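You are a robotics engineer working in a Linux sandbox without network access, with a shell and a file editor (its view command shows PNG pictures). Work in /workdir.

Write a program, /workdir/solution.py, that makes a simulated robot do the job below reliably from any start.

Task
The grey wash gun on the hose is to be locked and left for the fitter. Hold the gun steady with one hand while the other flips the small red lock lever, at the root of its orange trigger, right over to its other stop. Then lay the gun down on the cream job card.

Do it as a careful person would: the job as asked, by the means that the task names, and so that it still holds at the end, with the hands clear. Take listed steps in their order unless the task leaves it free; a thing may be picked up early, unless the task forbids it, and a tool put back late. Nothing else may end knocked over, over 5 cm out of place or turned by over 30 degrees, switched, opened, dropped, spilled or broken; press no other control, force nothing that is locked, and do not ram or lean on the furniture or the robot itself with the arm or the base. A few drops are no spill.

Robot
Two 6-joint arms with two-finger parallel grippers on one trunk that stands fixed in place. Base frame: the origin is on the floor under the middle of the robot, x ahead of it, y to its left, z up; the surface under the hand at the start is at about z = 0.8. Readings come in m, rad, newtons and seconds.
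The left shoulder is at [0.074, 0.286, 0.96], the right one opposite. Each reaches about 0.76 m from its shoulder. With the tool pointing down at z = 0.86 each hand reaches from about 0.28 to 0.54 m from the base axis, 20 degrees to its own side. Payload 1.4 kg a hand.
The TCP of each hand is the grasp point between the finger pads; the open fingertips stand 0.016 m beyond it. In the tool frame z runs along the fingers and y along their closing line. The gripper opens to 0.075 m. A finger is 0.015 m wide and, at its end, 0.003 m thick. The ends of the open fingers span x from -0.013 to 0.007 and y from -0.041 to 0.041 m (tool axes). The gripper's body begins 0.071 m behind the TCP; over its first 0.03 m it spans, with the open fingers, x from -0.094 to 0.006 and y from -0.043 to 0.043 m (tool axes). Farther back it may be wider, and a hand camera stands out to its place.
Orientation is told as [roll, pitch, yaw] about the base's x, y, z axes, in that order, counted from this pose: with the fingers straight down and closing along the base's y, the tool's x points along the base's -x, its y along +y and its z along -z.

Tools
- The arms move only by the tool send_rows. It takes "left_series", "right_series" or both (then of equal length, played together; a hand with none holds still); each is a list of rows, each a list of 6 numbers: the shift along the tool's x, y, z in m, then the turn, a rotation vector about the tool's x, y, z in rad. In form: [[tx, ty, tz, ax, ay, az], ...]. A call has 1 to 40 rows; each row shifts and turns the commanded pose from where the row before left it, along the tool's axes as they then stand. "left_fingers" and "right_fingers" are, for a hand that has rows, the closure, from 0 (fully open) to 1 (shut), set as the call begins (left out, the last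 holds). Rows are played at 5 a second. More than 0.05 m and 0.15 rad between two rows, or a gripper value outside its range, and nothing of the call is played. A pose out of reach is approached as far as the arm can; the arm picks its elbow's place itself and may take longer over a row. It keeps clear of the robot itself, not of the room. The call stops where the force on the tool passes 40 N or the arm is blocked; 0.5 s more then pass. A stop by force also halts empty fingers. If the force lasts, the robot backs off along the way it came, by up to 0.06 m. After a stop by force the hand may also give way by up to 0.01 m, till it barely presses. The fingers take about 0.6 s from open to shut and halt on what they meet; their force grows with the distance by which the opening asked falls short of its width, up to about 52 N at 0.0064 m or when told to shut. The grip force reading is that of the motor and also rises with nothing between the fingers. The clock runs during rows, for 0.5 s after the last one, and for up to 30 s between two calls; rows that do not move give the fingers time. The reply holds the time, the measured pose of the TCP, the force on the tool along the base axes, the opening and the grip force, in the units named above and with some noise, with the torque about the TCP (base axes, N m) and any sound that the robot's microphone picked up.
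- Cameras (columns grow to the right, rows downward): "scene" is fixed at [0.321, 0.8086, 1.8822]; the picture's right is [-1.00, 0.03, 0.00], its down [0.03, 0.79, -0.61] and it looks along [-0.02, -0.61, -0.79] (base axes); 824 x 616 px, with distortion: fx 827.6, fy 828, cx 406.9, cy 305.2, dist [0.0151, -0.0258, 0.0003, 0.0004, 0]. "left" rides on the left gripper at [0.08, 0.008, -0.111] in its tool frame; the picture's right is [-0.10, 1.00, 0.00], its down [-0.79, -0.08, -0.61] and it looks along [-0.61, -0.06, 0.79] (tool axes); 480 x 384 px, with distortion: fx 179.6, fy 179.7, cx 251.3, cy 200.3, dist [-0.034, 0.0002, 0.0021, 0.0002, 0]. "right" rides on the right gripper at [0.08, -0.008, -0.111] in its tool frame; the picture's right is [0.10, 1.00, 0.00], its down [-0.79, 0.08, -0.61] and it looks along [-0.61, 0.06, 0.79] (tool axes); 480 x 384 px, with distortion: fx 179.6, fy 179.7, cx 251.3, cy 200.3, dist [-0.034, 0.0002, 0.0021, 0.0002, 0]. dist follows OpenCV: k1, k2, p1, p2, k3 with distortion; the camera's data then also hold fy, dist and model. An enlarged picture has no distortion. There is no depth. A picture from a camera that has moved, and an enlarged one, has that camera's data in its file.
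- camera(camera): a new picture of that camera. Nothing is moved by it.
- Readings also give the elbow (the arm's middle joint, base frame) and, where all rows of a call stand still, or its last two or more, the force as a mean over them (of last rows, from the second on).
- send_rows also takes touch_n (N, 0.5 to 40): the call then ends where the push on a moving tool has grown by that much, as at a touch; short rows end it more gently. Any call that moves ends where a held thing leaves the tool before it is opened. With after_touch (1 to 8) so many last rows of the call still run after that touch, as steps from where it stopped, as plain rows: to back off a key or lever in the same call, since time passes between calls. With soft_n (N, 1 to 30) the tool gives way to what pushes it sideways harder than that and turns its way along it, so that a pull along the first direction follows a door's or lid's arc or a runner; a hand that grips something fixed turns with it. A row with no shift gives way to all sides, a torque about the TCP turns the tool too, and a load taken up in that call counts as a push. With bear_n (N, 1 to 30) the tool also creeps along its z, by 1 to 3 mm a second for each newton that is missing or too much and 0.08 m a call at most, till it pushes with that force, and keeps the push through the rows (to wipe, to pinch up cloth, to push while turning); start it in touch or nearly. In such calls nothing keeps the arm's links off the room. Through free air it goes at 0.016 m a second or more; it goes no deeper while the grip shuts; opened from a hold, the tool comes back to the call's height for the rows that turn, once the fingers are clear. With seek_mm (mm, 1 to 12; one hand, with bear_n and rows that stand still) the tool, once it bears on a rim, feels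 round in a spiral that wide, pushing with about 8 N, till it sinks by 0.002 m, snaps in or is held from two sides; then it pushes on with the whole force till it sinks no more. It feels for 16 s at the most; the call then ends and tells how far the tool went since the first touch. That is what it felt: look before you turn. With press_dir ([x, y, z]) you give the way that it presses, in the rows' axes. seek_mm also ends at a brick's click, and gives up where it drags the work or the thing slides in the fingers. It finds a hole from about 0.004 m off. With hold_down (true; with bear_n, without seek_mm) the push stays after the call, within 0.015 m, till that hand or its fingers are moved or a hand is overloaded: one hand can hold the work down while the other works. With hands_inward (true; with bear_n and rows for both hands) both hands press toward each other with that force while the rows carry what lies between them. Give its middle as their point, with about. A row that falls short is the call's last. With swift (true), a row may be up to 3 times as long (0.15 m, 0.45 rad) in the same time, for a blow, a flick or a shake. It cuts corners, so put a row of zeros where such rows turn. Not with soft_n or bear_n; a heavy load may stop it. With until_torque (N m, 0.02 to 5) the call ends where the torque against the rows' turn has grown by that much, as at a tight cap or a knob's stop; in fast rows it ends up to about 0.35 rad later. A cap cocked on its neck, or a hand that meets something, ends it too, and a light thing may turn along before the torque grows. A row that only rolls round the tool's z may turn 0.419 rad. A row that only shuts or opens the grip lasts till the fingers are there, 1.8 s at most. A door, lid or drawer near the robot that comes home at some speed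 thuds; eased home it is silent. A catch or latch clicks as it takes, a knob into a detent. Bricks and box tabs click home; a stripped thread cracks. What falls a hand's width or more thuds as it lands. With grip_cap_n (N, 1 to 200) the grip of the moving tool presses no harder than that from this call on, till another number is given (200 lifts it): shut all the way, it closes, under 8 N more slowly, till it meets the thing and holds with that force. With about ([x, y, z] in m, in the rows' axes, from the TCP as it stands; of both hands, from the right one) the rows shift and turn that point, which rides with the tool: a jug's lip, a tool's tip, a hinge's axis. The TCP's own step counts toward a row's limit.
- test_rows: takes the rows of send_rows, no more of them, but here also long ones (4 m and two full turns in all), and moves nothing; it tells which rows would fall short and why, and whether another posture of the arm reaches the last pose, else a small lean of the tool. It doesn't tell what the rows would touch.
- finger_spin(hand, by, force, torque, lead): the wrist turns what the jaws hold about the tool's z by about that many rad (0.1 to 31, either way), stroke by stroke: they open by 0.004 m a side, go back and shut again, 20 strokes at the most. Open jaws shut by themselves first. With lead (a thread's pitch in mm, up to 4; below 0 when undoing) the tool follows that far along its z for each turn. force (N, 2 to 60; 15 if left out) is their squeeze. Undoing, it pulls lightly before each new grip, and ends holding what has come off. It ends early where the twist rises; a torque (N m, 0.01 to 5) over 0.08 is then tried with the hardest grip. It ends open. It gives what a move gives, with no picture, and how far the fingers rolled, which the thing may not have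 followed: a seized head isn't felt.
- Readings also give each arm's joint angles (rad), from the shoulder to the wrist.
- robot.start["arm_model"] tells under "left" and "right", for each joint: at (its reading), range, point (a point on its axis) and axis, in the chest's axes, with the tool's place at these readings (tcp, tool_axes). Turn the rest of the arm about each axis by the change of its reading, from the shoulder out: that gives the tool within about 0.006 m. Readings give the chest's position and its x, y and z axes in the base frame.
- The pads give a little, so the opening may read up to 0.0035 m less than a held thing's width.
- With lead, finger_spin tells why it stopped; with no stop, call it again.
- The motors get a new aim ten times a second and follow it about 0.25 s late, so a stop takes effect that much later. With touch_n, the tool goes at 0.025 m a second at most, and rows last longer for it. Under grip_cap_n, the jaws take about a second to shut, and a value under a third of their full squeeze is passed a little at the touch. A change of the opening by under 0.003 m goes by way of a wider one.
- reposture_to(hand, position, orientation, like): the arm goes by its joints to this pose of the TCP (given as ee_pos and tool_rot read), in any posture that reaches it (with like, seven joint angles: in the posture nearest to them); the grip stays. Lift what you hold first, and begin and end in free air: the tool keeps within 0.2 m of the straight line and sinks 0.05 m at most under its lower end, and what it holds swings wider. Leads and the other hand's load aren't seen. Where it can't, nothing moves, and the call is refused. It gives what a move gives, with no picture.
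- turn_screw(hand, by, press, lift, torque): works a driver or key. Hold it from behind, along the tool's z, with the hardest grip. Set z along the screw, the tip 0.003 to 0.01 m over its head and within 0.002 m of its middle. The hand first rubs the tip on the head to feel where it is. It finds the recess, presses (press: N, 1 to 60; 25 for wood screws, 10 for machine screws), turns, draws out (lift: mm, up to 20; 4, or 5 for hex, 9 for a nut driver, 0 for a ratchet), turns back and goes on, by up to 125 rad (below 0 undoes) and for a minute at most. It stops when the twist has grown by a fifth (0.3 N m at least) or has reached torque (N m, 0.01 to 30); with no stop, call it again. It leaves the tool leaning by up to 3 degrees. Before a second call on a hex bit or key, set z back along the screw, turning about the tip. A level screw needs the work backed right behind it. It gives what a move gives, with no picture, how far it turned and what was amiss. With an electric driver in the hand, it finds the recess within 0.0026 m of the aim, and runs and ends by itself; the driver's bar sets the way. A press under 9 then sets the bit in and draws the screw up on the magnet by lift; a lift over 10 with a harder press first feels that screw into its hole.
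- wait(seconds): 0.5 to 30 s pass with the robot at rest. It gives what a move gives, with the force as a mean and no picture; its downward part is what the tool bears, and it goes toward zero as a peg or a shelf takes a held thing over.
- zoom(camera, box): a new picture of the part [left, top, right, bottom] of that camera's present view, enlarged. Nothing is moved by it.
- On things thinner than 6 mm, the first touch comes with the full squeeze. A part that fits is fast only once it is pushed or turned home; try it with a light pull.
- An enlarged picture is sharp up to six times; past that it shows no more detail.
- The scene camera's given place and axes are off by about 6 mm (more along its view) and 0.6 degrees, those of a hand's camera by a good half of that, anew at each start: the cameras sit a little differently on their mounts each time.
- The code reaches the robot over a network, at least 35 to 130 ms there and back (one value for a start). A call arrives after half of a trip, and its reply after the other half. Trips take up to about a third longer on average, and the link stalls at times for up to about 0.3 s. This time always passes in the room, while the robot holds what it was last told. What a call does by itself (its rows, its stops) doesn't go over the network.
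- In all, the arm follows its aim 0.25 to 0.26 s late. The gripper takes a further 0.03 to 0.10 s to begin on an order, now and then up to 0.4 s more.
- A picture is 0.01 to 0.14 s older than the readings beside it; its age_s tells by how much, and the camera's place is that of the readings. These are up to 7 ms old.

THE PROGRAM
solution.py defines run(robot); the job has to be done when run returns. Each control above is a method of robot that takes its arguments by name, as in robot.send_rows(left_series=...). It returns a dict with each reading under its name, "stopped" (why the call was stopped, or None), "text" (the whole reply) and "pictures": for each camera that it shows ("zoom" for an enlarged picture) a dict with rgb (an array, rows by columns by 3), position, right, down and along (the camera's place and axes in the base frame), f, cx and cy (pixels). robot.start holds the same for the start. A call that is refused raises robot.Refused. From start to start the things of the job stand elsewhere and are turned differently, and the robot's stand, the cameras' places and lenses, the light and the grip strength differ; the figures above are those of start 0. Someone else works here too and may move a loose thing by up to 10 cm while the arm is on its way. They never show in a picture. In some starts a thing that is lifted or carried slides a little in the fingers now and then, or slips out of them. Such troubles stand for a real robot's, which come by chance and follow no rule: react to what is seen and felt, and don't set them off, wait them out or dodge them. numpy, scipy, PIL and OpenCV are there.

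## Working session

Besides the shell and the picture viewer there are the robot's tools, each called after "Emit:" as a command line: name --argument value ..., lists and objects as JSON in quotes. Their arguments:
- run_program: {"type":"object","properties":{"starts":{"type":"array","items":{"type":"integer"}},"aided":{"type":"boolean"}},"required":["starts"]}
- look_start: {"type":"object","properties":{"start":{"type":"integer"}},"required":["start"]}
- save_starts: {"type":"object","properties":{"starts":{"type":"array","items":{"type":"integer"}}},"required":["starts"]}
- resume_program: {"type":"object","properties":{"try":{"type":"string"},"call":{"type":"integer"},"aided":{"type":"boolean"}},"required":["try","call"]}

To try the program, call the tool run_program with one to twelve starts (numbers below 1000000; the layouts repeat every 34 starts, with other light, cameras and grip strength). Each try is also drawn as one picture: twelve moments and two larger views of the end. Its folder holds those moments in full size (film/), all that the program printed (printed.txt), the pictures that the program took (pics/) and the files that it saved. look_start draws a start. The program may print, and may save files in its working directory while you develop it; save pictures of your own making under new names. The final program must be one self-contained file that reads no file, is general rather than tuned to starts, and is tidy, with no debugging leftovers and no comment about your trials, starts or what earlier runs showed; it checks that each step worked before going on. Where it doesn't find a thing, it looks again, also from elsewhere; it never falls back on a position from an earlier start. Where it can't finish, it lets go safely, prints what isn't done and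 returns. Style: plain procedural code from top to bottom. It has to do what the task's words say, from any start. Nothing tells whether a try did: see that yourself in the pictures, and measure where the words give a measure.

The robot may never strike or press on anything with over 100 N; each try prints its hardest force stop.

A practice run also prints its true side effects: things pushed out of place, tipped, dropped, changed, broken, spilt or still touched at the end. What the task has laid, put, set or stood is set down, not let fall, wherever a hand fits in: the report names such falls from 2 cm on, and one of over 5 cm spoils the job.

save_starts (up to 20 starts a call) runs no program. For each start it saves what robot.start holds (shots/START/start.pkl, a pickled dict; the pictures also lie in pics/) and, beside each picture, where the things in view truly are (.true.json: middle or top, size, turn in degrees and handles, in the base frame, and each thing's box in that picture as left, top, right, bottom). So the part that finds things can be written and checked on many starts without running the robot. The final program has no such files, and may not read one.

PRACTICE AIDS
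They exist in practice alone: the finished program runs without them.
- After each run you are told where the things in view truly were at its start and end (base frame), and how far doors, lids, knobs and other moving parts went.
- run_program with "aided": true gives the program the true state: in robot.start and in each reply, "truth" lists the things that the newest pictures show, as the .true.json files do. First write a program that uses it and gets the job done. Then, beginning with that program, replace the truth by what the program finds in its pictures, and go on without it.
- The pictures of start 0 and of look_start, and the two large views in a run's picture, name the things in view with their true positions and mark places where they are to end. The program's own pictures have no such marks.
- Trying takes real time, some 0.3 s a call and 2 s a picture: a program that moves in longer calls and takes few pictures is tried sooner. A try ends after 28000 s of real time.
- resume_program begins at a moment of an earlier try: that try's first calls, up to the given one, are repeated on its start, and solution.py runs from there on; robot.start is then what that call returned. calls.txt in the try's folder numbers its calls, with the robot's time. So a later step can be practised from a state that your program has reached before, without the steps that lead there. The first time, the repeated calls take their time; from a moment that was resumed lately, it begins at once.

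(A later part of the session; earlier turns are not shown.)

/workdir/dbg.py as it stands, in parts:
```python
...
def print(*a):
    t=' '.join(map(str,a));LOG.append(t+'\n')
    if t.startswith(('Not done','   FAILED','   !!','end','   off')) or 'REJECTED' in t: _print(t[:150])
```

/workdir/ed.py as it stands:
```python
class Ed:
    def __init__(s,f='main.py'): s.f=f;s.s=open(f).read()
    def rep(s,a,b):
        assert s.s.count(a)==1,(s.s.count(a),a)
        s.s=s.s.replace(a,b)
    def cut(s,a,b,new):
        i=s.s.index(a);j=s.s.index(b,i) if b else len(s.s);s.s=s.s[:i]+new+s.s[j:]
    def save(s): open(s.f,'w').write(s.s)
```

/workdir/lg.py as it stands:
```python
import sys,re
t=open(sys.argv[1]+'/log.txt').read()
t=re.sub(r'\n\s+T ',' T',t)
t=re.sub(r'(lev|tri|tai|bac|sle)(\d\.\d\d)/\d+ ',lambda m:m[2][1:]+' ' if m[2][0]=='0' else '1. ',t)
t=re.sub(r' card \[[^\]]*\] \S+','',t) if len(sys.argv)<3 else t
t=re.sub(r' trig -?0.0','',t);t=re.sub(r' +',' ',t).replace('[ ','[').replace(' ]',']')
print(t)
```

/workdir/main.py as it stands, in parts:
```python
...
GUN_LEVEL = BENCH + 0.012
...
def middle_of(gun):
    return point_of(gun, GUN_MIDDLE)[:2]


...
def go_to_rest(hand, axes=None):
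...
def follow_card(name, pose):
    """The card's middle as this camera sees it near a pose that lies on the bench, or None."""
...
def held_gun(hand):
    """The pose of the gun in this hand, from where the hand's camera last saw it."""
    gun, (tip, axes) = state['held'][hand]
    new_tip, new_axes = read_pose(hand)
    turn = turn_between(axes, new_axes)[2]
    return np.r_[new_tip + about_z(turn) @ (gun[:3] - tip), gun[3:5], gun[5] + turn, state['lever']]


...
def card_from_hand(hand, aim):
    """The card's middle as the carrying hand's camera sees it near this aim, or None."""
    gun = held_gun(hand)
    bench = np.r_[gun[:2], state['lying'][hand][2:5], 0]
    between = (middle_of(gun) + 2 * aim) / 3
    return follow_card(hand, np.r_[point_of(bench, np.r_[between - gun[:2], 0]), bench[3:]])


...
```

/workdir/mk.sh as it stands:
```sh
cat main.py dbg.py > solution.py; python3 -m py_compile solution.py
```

```bash
cd /workdir && python3 lg.py runs/017_start115 x | sed -n '/set_down right/,/push_lever/p' | sed -E 's/ (\.[0-9]{2}|1\.)( (\.[0-9]{2}|1\.)){4}//; s/ att \[[^]]*\]//; s/ card .*//' | cut -c1-220 | head -48
```

```text
26.8 > set_down right
29.3 glide right [383.9 -48.2 803.3] err [2. 2.4 4.] F [1.2, 0.4, 0.0] w 0.0487 
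30.5 glide right [383.9 -48.2 803.3] err [1.7 2.7 3.7] F [3.0, 1.8, 3.9] w 0.0487 
30.5 > set_fingers right
 width 0.0586
35.3 glide right [386. -46.8 870.] err [-0.2 -0.8 -2.5] F [0.2, -0.7, -3.3] w 0.0586 
35.3 > go_to_rest left
35.3 > go_to_rest right
38.2 > find_gun
 look12 left [353.9 -81.4 816.6] [-1.1 -2.5 7.7 -1.2] tip [-19.6 277.5 138.7] T[340. -84. 812.] ax [0.01, 0.01] lock 0.0 yaw 6 foot 0.798
38.2 > go_to_rest left
38.2 > go_to_rest right
38.2 > take left
38.2 > hover left
 look13 left [340. -94.1 818.5] [-4.4 -1.5 7. -1.2] tip [68.4 18.1 64.1] T[340. -84. 812.] ax [0.01, 0.01] lock 0.0 yaw 6 foot 0.798
42.8 > close_in left
45.5 glide left [383.4 -66. 844.5] err [-1.6 3.4 -5.7] F [5.0, -4.8, -0.2] w 0.0602 
 look14 left [338. -91.9 820.] [-4. -1.5 7.1 -1.1] tip [48.9 24.9 19.2] T[340. -84. 812.] ax [0.01, 0.01] lock 0.0 yaw 6 foot 0.798
47.0 glide left [382.5 -67.2 845.5] err [0.4 -0.2 2.2] F [-3.5, 3.5, -1.6] w 0.0602 
 look15 left [337.9 -92.1 819.4] [-4.5 -1.3 6.9 -1.1] tip [49.4 19.4 28.8] T[340. -84. 812.] ax [0.01, 0.01] lock 0.0 yaw 6 foot 0.798
48.8 glide left [382.2 -65.2 828.] err [2. -1.9 0.7] F [0.0, -0.8, 1.5] w 0.0602 
 look16 left [339.1 -89.9 819.] [-3.9 -1.3 7.3 -1.1] tip [49.3 18.7 9.7] T[340. -84. 812.] ax [0.01, 0.01] lock 0.0 yaw 6 foot 0.798
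50.0 glide left [383.6 -64.3 827.9] err [-1. 0.8 -1.9] F [2.6, -2.3, 0.8] w 0.0602 
 look17 left [339.2 -89.8 819.4] [-3.8 -1.5 7.3 -1.1] tip [48. 22.7 6.9] T[340. -84. 812.] ax [0.01, 0.01] lock 0.0 yaw 6 foot 0.798
51.7 glide left [383.6 -63. 810.9] err [-0.7 -0.2 1.4] F [-1.0, -1.1, 2.4] w 0.0602 
 look18 left [339. -89.3 819.] [-3.5 -1.2 7.6 -1.1] tip [48.3 23. -6.5] T[340. -84. 812.] ax [0.01, 0.01] lock 0.0 yaw 6 foot 0.798
52.9 glide left [383.6 -63.1 810.4] err [-0.7 -0.3 -0.] F [-5.3, 7.1, 0.8] w 0.0602 
 look19 left [339.1 -89.4 819.1] [-3.4 -1.1 7.7 -1.1] tip [48.3 22.9 -8.3] T[340. -84. 812.] ax [0.01, 0.01] lock 0.0 yaw 6 foot 0.798
52.9 > set_fingers left
 width 0.0482
 look20 left [338.5 -87. 818.9] [-3.6 -1.4 7.2 0.] tip [48.8 20.4 -8.] T[341. -81. 812.] ax [0.01, 0.01] lock 0.0 yaw 5 foot 0.798
55.1 > go_to_rest right
 look21 left [338.5 -87.1 818.9] [-3.5 -1.4 7.3 -0.] tip [48.8 20.3 -8.1] T[341. -81. 812.] ax [0.01, 0.01] lock 0.0 yaw 5 foot 0.798
58.7 > push_lever
```

```bash
cd /workdir && python3 - <<'E'
from ed import Ed
e=Ed()
e.cut("        middle = middle_of(held_gun(hand))\n        seen = card_from_hand","        aim = aim if seen is None else seen\n        distance",'''        seen = follow_card('scene', np.r_[card, GUN_LEVEL, 0, 0, 0])
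        if seen is not None and np.linalg.norm(seen - card) > 0.03:
            card = aim = seen
        middle = middle_of(held_gun(hand))
        seen = card_from_hand(hand, aim) if np.linalg.norm(aim - middle) < 0.17 else None
''')
e.save()
E
sed -n '/^def bring_over_card/,/^def lay_on_card/p' main.py; sh mk.sh; cat > res.py <<'E'
import sys,glob,re,numpy as np
for d in sorted(glob.glob('runs/'+sys.argv[1]+'*')):
    L=open(d+'/log.txt').read()
    first=re.search(r'card (0\.\d+)',L)[1]
    scores=re.findall(r'   card (\S+)',L)
    fl=re.findall(r'follow (\w+) (None|\[)',L)
    print(d[5:],'cardscore',scores,'marks',re.search(r'marks (\d+)',L)[1],'pushes',L.count('> push_lever'),'takes',L.count('> take'),'rej',L.count('REJECTED'),'follow',''.join(n[0] if v=='[' else n[0].upper() for n,v in fl),
      'finders',''.join(x[0] for x in re.findall(r'> find_gun\n(?:.*REJECTED.*\n.*\n|.*go_to_rest.*\n)*\s+look\d+ (\w+)',L)),'maxF',max(np.linalg.norm(eval(f)) for f in re.findall(r'F (\[[^]]*\])',L)).round(1))
E
python3 res.py 017; python3 res.py 014
```

```text
def bring_over_card(hand, card):
    """Carry the gun over the card, looking for that anew at each stage. False if the gun was lost."""
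    # The hand and the camera that found the gun disagree a little on places; the gun tells by how much.
    found = state['found']
    skew = state['lying'][hand][:2] - found[:2]
    if np.linalg.norm(skew) > 0.03:
        skew = np.zeros(2)
    aim = card + skew
    for stage in range(6):
        seen = follow_card('scene', np.r_[card, GUN_LEVEL, 0, 0, 0])
        if seen is not None and np.linalg.norm(seen - card) > 0.03:
            card = aim = seen
        middle = middle_of(held_gun(hand))
        seen = card_from_hand(hand, aim) if np.linalg.norm(aim - middle) < 0.17 else None
        aim = aim if seen is None else seen
        distance = np.linalg.norm(aim - middle)
        if stage > 0 and distance < 0.006:
            break
        yaw = np.clip(found[5] + hose_swing(aim) - hose_swing(middle_of(found)), -0.45, 0.45)
        goal = aim + 0.12 * (middle - aim) / distance if distance > 0.17 else aim
        if not carry(hand, goal, yaw):
            return False
    return True


def lay_on_card(place, card):
017_start100 cardscore ['0.82'] marks 315 pushes 1 takes 2 rej 0 follow llls finders ssls maxF 10.2
017_start103 cardscore ['0.83'] marks 309 pushes 1 takes 2 rej 0 follow slLsLss finders ssss maxF 11.1
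017_start106 cardscore ['0.84'] marks 314 pushes 1 takes 2 rej 0 follow slLsLss finders ssss maxF 12.2
017_start109 cardscore ['0.87'] marks 296 pushes 1 takes 2 rej 0 follow slLss finders ssss maxF 9.2
017_start112 cardscore ['0.88'] marks 297 pushes 1 takes 2 rej 0 follow slLsLss finders ssss maxF 8.3
017_start115 cardscore ['0.87'] marks 309 pushes 1 takes 3 rej 0 follow slLsLssLsLss finders sslsss maxF 8.9
017_start118 cardscore ['0.84'] marks 329 pushes 1 takes 3 rej 0 follow ssllLsLss finders sssss maxF 13.9
017_start121 cardscore ['0.88'] marks 286 pushes 1 takes 2 rej 0 follow sllLsLss finders ssss maxF 8.3
017_start124 cardscore ['0.87'] marks 310 pushes 1 takes 2 rej 0 follow slLss finders ssss maxF 12.1
017_start127 cardscore ['0.87'] marks 273 pushes 1 takes 2 rej 0 follow slLsLss finders ssss maxF 11.4
017_start130 cardscore ['0.83'] marks 298 pushes 1 takes 1 rej 0 follow slLsLss finders sss maxF 7.2
017_start133 cardscore ['0.85'] marks 300 pushes 1 takes 4 rej 0 follow lLsLss finders ssssss maxF 13.3
014_start10 cardscore ['0.86'] marks 289 pushes 1 takes 2 rej 0 follow slLsLSs finders ssss maxF 10.3
014_start11 cardscore ['0.88'] marks 297 pushes 2 takes 2 rej 0 follow llLss finders ssss maxF 9.9
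014_start13 cardscore ['0.89'] marks 296 pushes 1 takes 2 rej 0 follow slLsLss finders ssss maxF 10.1
014_start16 cardscore ['0.84'] marks 305 pushes 1 takes 2 rej 0 follow slLsLss finders ssss maxF 8.4
014_start17 cardscore ['0.85'] marks 314 pushes 1 takes 2 rej 0 follow slLss finders ssss maxF 9.5
014_start19 cardscore ['0.86'] marks 306 pushes 1 takes 1 rej 0 follow slLsLss finders sss maxF 9.5
014_start20 cardscore ['0.86'] marks 269 pushes 1 takes 2 rej 0 follow slLsLss finders ssss maxF 9.3
014_start21 cardscore ['0.87'] marks 297 pushes 1 takes 3 rej 0 follow slLsLsslLss finders ssssss maxF 8.6
014_start23 cardscore ['0.87'] marks 301 pushes 1 takes 2 rej 0 follow slLss finders ssss maxF 8.5
014_start25 cardscore ['0.83'] marks 299 pushes 1 takes 2 rej 0 follow slLsLss finders sssl maxF 7.7
014_start26 cardscore ['0.85'] marks 263 pushes 1 takes 2 rej 0 follow slLsLss finders ssss maxF 9.4
014_start9 cardscore ['0.86'] marks 294 pushes 1 takes 2 rej 0 follow slLsLss finders ssss maxF 9.0
```

Emit:
run_program --starts '[115,102,104,107,108,113,116,117,129,131,132,135]' --aided true

```text
start 115: the program ran to its end; ended at 98 s after 103 calls; force stops 0; side effects: none; picture: runs/018_start115/film.png
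truly, at the start (base frame, m): wash gun middle [0.459, -0.128, 0.811], turned -120.0 degrees; trigger lock middle [0.405, -0.128, 0.812], turned to 0.0 degrees (shut 0.0, open 30.0); job card middle [0.393, 0.121, 0.8], turned 77.0 degrees; wash gun trigger middle [0.436, -0.136, 0.812], turned to -0.0 degrees (shut 0.0, open 14.0); sponge middle [0.32, -0.49, 0.816]; spray bottle trigger middle [0.337, -0.596, 1.025], turned to -0.0 degrees (shut 0.0, open 20.0); spray bottle middle [0.35, -0.63, 0.935], turned -70.0 degrees
truly, at the end (base frame, m): wash gun middle [0.408, 0.099, 0.812], turned -140.0 degrees; trigger lock middle [0.359, 0.11, 0.812], turned to 30.0 degrees (shut 0.0, open 30.0); job card middle [0.393, 0.121, 0.8], turned 77.0 degrees; wash gun trigger middle [0.385, 0.095, 0.812], turned to -0.0 degrees (shut 0.0, open 14.0); sponge middle [0.32, -0.49, 0.816]; spray bottle trigger middle [0.337, -0.596, 1.025], turned to -0.0 degrees (shut 0.0, open 20.0); spray bottle middle [0.35, -0.63, 0.935], turned -70.0 degrees; pin rack middle [0.665, 0.37, 0.812], turned -90.0 degrees
truly, parts that move: trigger lock turns from 0 (shut) to 30 (open) degrees: 0 at the start, 0 to 30 on the way, 30 at the end; wash gun trigger turns from 0 (shut) to 14 (open) degrees: -0 at the start, -0 to -0 on the way, -0 at the end; spray bottle trigger turns from 0 (shut) to 20 (open) degrees: -0 at the start, -0 to -0 on the way, -0 at the end
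   off [-2.5 10.5]
end 95.0

start 102: the program ran to its end; ended at 107 s after 115 calls; force stops 0; side effects: none; picture: runs/018_start102/film.png
truly, at the start (base frame, m): wash gun middle [0.459, -0.178, 0.811], turned -120.0 degrees; trigger lock middle [0.405, -0.178, 0.812], turned to 0.0 degrees (shut 0.0, open 30.0); job card middle [0.381, 0.298, 0.8], turned -29.0 degrees; sponge middle [0.32, -0.54, 0.816]; spray bottle trigger middle [0.337, -0.646, 1.025], turned to -0.0 degrees (shut 0.0, open 20.0); spray bottle middle [0.35, -0.68, 0.935], turned -70.0 degrees; wash gun trigger middle [0.436, -0.186, 0.812], turned to -0.0 degrees (shut 0.0, open 14.0)
truly, at the end (base frame, m): wash gun middle [0.397, 0.275, 0.812], turned -148.0 degrees; trigger lock middle [0.349, 0.286, 0.812], turned to 30.0 degrees (shut 0.0, open 30.0); job card middle [0.378, 0.293, 0.8], turned -28.0 degrees; wash gun trigger middle [0.374, 0.27, 0.812], turned to -0.0 degrees (shut 0.0, open 14.0); sponge middle [0.32, -0.54, 0.816]; pin rack middle [0.665, 0.32, 0.812], turned -90.0 degrees; spray bottle middle [0.35, -0.68, 0.935], turned -70.0 degrees
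truly, parts that move: trigger lock turns from 0 (shut) to 30 (open) degrees: 0 at the start, 0 to 30 on the way, 30 at the end; spray bottle trigger turns from 0 (shut) to 20 (open) degrees: -0 at the start, -0 to -0 on the way, -0 at the end; wash gun trigger turns from 0 (shut) to 14 (open) degrees: -0 at the start, -0 to -0 on the way, -0 at the end
   off [-5.6  5.8]
end 105.2

start 104: the program ran to its end; ended at 123 s after 119 calls; force stops 0; side effects: none; picture: runs/018_start104/film.png
truly, at the start (base frame, m): wash gun middle [0.509, -0.128, 0.811], turned -120.0 degrees; trigger lock middle [0.455, -0.129, 0.812], turned to 0.0 degrees (shut 0.0, open 30.0); job card middle [0.505, 0.274, 0.8], turned 18.0 degrees; spray bottle trigger middle [0.387, -0.596, 1.025], turned to -0.0 degrees (shut 0.0, open 20.0); sponge middle [0.37, -0.49, 0.816]; spray bottle middle [0.4, -0.63, 0.935], turned -70.0 degrees; wash gun trigger middle [0.486, -0.136, 0.812], turned to -0.0 degrees (shut 0.0, open 14.0); rag middle [0.39, -0.842, 0.803]
truly, at the end (base frame, m): wash gun middle [0.523, 0.255, 0.812], turned -148.0 degrees; trigger lock middle [0.478, 0.278, 0.812], turned to 30.0 degrees (shut 0.0, open 30.0); job card middle [0.505, 0.274, 0.8], turned 18.0 degrees; wash gun trigger middle [0.499, 0.256, 0.812], turned to -0.0 degrees (shut 0.0, open 14.0); sponge middle [0.37, -0.49, 0.816]; spray bottle middle [0.4, -0.63, 0.935], turned -70.0 degrees
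truly, parts that move: trigger lock turns from 0 (shut) to 30 (open) degrees: 0 at the start, 0 to 30 on the way, 30 at the end; spray bottle trigger turns from 0 (shut) to 20 (open) degrees: -0 at the start, -0 to -0 on the way, -0 at the end; wash gun trigger turns from 0 (shut) to 14 (open) degrees: -0 at the start, -0 to -0 on the way, -0 at the end
   off [-7.3  4.6]
end 120.1

start 107: the program ran to its end; ended at 92 s after 89 calls; force stops 0; side effects: none; picture: runs/018_start107/film.png
truly, at the start (base frame, m): wash gun middle [0.459, -0.078, 0.811], turned -120.0 degrees; trigger lock middle [0.405, -0.078, 0.812], turned to 0.0 degrees (shut 0.0, open 30.0); job card middle [0.464, 0.201, 0.8], turned 91.0 degrees; wash gun trigger middle [0.436, -0.086, 0.812], turned to -0.0 degrees (shut 0.0, open 14.0); sponge middle [0.32, -0.44, 0.816]
truly, at the end (base frame, m): wash gun middle [0.476, 0.178, 0.812], turned -147.0 degrees; trigger lock middle [0.432, 0.202, 0.812], turned to 30.0 degrees (shut 0.0, open 30.0); job card middle [0.464, 0.199, 0.8], turned 90.0 degrees; wash gun trigger middle [0.452, 0.18, 0.812], turned to -0.0 degrees (shut 0.0, open 14.0); sponge middle [0.32, -0.44, 0.816]; spray bottle middle [0.35, -0.58, 0.935], turned -70.0 degrees
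truly, parts that move: trigger lock turns from 0 (shut) to 30 (open) degrees: 0 at the start, 0 to 30 on the way, 30 at the end; wash gun trigger turns from 0 (shut) to 14 (open) degrees: -0 at the start, -0 to -0 on the way, -0 at the end
   off [-3.3  7.6]
end 88.9

start 108: the program ran to its end; ended at 116 s after 126 calls; force stops 0; side effects: none; picture: runs/018_start108/film.png
truly, at the start (base frame, m): wash gun middle [0.509, -0.128, 0.811], turned -120.0 degrees; trigger lock middle [0.455, -0.129, 0.812], turned to 0.0 degrees (shut 0.0, open 30.0); job card middle [0.488, 0.093, 0.8], turned 29.0 degrees; wash gun trigger middle [0.486, -0.136, 0.812], turned to -0.0 degrees (shut 0.0, open 14.0); sponge middle [0.37, -0.49, 0.816]
truly, at the end (base frame, m): wash gun middle [0.498, 0.077, 0.812], turned -158.0 degrees; trigger lock middle [0.452, 0.097, 0.812], turned to 30.0 degrees (shut 0.0, open 30.0); job card middle [0.488, 0.094, 0.8], turned 27.0 degrees; wash gun trigger middle [0.474, 0.077, 0.812], turned to -0.0 degrees (shut 0.0, open 14.0); sponge middle [0.37, -0.49, 0.816]; spray bottle middle [0.4, -0.63, 0.935], turned -70.0 degrees
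truly, parts that move: trigger lock turns from 0 (shut) to 30 (open) degrees: 0 at the start, 0 to 30 on the way, 30 at the end; wash gun trigger turns from 0 (shut) to 14 (open) degrees: -0 at the start, -0 to -0 on the way, -0 at the end
   off [1.2 4.2]
end 113.4

start 113: the program ran to its end; ended at 109 s after 119 calls; force stops 0; side effects: none; picture: runs/018_start113/film.png
truly, at the start (base frame, m): wash gun middle [0.509, -0.128, 0.811], turned -120.0 degrees; trigger lock middle [0.455, -0.129, 0.812], turned to 0.0 degrees (shut 0.0, open 30.0); job card middle [0.454, 0.051, 0.8], turned 46.0 degrees; wash gun trigger middle [0.486, -0.136, 0.812], turned to -0.0 degrees (shut 0.0, open 14.0); sponge middle [0.37, -0.49, 0.816]; spray bottle middle [0.4, -0.63, 0.935], turned -70.0 degrees
truly, at the end (base frame, m): wash gun middle [0.464, 0.031, 0.812], turned -150.0 degrees; trigger lock middle [0.417, 0.047, 0.812], turned to 30.0 degrees (shut 0.0, open 30.0); job card middle [0.452, 0.048, 0.8], turned 40.0 degrees; wash gun trigger middle [0.44, 0.029, 0.812], turned to -0.0 degrees (shut 0.0, open 14.0); sponge middle [0.37, -0.49, 0.816]; spray bottle middle [0.4, -0.63, 0.935], turned -70.0 degrees
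truly, parts that move: trigger lock turns from 0 (shut) to 30 (open) degrees: 0 at the start, 0 to 30 on the way, 30 at the end; wash gun trigger turns from 0 (shut) to 14 (open) degrees: -0 at the start, -0 to -0 on the way, -0 at the end
   off [-0.5  4.2]
end 106.8

start 116: the program ran to its end; ended at 92 s after 88 calls; force stops 0; side effects: none; picture: runs/018_start116/film.png
truly, at the start (base frame, m): wash gun middle [0.459, -0.078, 0.811], turned -120.0 degrees; trigger lock middle [0.405, -0.078, 0.812], turned to 0.0 degrees (shut 0.0, open 30.0); job card middle [0.471, 0.339, 0.8], turned -69.0 degrees; wash gun trigger middle [0.436, -0.086, 0.812], turned to -0.0 degrees (shut 0.0, open 14.0); sponge middle [0.32, -0.44, 0.816]
truly, at the end (base frame, m): wash gun middle [0.484, 0.317, 0.812], turned -146.0 degrees; trigger lock middle [0.44, 0.342, 0.812], turned to 30.0 degrees (shut 0.0, open 30.0); job card middle [0.471, 0.339, 0.8], turned -69.0 degrees; sponge middle [0.32, -0.44, 0.816]; wash gun trigger middle [0.46, 0.319, 0.812], turned to -0.0 degrees (shut 0.0, open 14.0); spray bottle middle [0.35, -0.58, 0.935], turned -70.0 degrees
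truly, parts that move: trigger lock turns from 0 (shut) to 30 (open) degrees: 0 at the start, 0 to 30 on the way, 30 at the end; wash gun trigger turns from 0 (shut) to 14 (open) degrees: -0 at the start, -0 to -0 on the way, -0 at the end
   off [-4.6  9. ]
end 88.9

start 117: the program ran to its end; ended at 153 s after 162 calls; force stops 0; side effects: none; picture: runs/018_start117/film.png
truly, at the start (base frame, m): wash gun middle [0.509, -0.178, 0.811], turned -120.0 degrees; trigger lock middle [0.455, -0.179, 0.812], turned to 0.0 degrees (shut 0.0, open 30.0); job card middle [0.502, 0.016, 0.8], turned 35.0 degrees; wash gun trigger middle [0.486, -0.186, 0.812], turned to -0.0 degrees (shut 0.0, open 14.0); sponge middle [0.37, -0.54, 0.816]; spray bottle trigger middle [0.387, -0.646, 1.025], turned to -0.0 degrees (shut 0.0, open 20.0)
truly, at the end (base frame, m): wash gun middle [0.514, -0.001, 0.812], turned -158.0 degrees; trigger lock middle [0.468, 0.02, 0.812], turned to 30.0 degrees (shut 0.0, open 30.0); job card middle [0.501, 0.015, 0.8], turned 34.0 degrees; sponge middle [0.37, -0.54, 0.816]; wash gun trigger middle [0.49, -0.001, 0.812], turned to -0.0 degrees (shut 0.0, open 14.0); spray bottle trigger middle [0.387, -0.646, 1.025], turned to -0.0 degrees (shut 0.0, open 20.0); spray bottle middle [0.4, -0.68, 0.935], turned -70.0 degrees
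truly, parts that move: trigger lock turns from 0 (shut) to 30 (open) degrees: 0 at the start, 0 to 30 on the way, 30 at the end; wash gun trigger turns from 0 (shut) to 14 (open) degrees: -0 at the start, -0 to -0 on the way, -0 at the end; spray bottle trigger turns from 0 (shut) to 20 (open) degrees: -0 at the start, -0 to -0 on the way, -0 at the end
   off [-2.3 12.9]
   off [-3.6  1.2]
end 151.1

start 129: the program ran to its end; ended at 111 s after 118 calls; force stops 0; side effects: none; picture: runs/018_start129/film.png
truly, at the start (base frame, m): wash gun middle [0.459, -0.128, 0.811], turned -120.0 degrees; trigger lock middle [0.405, -0.128, 0.812], turned to 0.0 degrees (shut 0.0, open 30.0); job card middle [0.323, 0.288, 0.8], turned -117.0 degrees; wash gun trigger middle [0.436, -0.136, 0.812], turned to -0.0 degrees (shut 0.0, open 14.0); sponge middle [0.32, -0.49, 0.816]; spray bottle middle [0.35, -0.63, 0.935], turned -70.0 degrees
truly, at the end (base frame, m): wash gun middle [0.349, 0.272, 0.812], turned -133.0 degrees; trigger lock middle [0.299, 0.274, 0.812], turned to 30.0 degrees (shut 0.0, open 30.0); job card middle [0.326, 0.285, 0.8], turned -115.0 degrees; wash gun trigger middle [0.327, 0.264, 0.812], turned to -0.0 degrees (shut 0.0, open 14.0); sponge middle [0.32, -0.49, 0.816]; spray bottle middle [0.35, -0.63, 0.935], turned -70.0 degrees; pin rack middle [0.665, 0.37, 0.812], turned -90.0 degrees
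truly, parts that move: trigger lock turns from 0 (shut) to 30 (open) degrees: 0 at the start, 0 to 30 on the way, 30 at the end; wash gun trigger turns from 0 (shut) to 14 (open) degrees: -0 at the start, -0 to -0 on the way, -0 at the end
   !! ['stopped in row 8 (right hand): the held thing left the tool; the commanded pose is now the measured one']
   FAILED carry
   off [-8.6  3.9]
end 108.8

start 131: the program ran to its end; ended at 104 s after 109 calls; force stops 0; side effects: none; picture: runs/018_start131/film.png
truly, at the start (base frame, m): wash gun middle [0.459, -0.178, 0.811], turned -120.0 degrees; trigger lock middle [0.405, -0.178, 0.812], turned to 0.0 degrees (shut 0.0, open 30.0); job card middle [0.468, 0.017, 0.8], turned 81.0 degrees; wash gun trigger middle [0.436, -0.186, 0.812], turned to -0.0 degrees (shut 0.0, open 14.0); sponge middle [0.32, -0.54, 0.816]; spray bottle middle [0.35, -0.68, 0.935], turned -70.0 degrees
truly, at the end (base frame, m): wash gun middle [0.479, -0.001, 0.812], turned -154.0 degrees; trigger lock middle [0.435, 0.022, 0.812], turned to 30.0 degrees (shut 0.0, open 30.0); job card middle [0.468, 0.017, 0.8], turned 81.0 degrees; wash gun trigger middle [0.456, 0.0, 0.812], turned to -0.0 degrees (shut 0.0, open 14.0); sponge middle [0.32, -0.54, 0.816]; spray bottle trigger middle [0.337, -0.646, 1.025], turned to -0.0 degrees (shut 0.0, open 20.0); spray bottle middle [0.35, -0.68, 0.935], turned -70.0 degrees; pin rack middle [0.665, 0.32, 0.812], turned -90.0 degrees
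truly, parts that move: trigger lock turns from 0 (shut) to 30 (open) degrees: 0 at the start, 0 to 30 on the way, 30 at the end; wash gun trigger turns from 0 (shut) to 14 (open) degrees: -0 at the start, -0 to -0 on the way, -0 at the end; spray bottle trigger turns from 0 (shut) to 20 (open) degrees: -0 at the start, -0 to -0 on the way, -0 at the end
   off [-2.8  1.3]
end 101.9

start 132: the program ran to its end; ended at 107 s after 110 calls; force stops 0; side effects: none; picture: runs/018_start132/film.png
truly, at the start (base frame, m): wash gun middle [0.459, -0.128, 0.811], turned -120.0 degrees; trigger lock middle [0.405, -0.128, 0.812], turned to 0.0 degrees (shut 0.0, open 30.0); job card middle [0.36, 0.339, 0.8], turned -44.0 degrees; wash gun trigger middle [0.436, -0.136, 0.812], turned to -0.0 degrees (shut 0.0, open 14.0); sponge middle [0.32, -0.49, 0.816]
truly, at the end (base frame, m): wash gun middle [0.381, 0.326, 0.812], turned -149.0 degrees; trigger lock middle [0.331, 0.335, 0.812], turned to 30.0 degrees (shut 0.0, open 30.0); job card middle [0.36, 0.339, 0.8], turned -44.0 degrees; wash gun trigger middle [0.357, 0.32, 0.812], turned to -0.0 degrees (shut 0.0, open 14.0); sponge middle [0.32, -0.49, 0.816]; spray bottle middle [0.35, -0.63, 0.935], turned -70.0 degrees; pin rack middle [0.665, 0.37, 0.812], turned -90.0 degrees
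truly, parts that move: trigger lock turns from 0 (shut) to 30 (open) degrees: 0 at the start, 0 to 30 on the way, 30 at the end; wash gun trigger turns from 0 (shut) to 14 (open) degrees: -0 at the start, -0 to -0 on the way, -0 at the end
   off [-5.7  2.7]
end 104.8

start 135: the program ran to its end; ended at 155 s after 167 calls; force stops 0; side effects: none; picture: runs/018_start135/film.png
truly, at the start (base frame, m): wash gun middle [0.509, -0.078, 0.811], turned -120.0 degrees; trigger lock middle [0.455, -0.079, 0.812], turned to 0.0 degrees (shut 0.0, open 30.0); job card middle [0.461, 0.164, 0.8], turned -167.0 degrees; wash gun trigger middle [0.486, -0.086, 0.812], turned to -0.0 degrees (shut 0.0, open 14.0); sponge middle [0.37, -0.44, 0.816]
truly, at the end (base frame, m): wash gun middle [0.474, 0.148, 0.812], turned -143.0 degrees; trigger lock middle [0.426, 0.162, 0.812], turned to 30.0 degrees (shut 0.0, open 30.0); job card middle [0.459, 0.16, 0.8], turned -172.0 degrees; wash gun trigger middle [0.45, 0.145, 0.812], turned to -0.0 degrees (shut 0.0, open 14.0); sponge middle [0.37, -0.44, 0.816]
truly, parts that move: trigger lock turns from 0 (shut) to 30 (open) degrees: 0 at the start, 0 to 30 on the way, 30 at the end; wash gun trigger turns from 0 (shut) to 14 (open) degrees: -0 at the start, -0 to -0 on the way, -0 at the end
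   off [-15.3  14.3]
   off [-3.9 -1.5]
end 152.3
```

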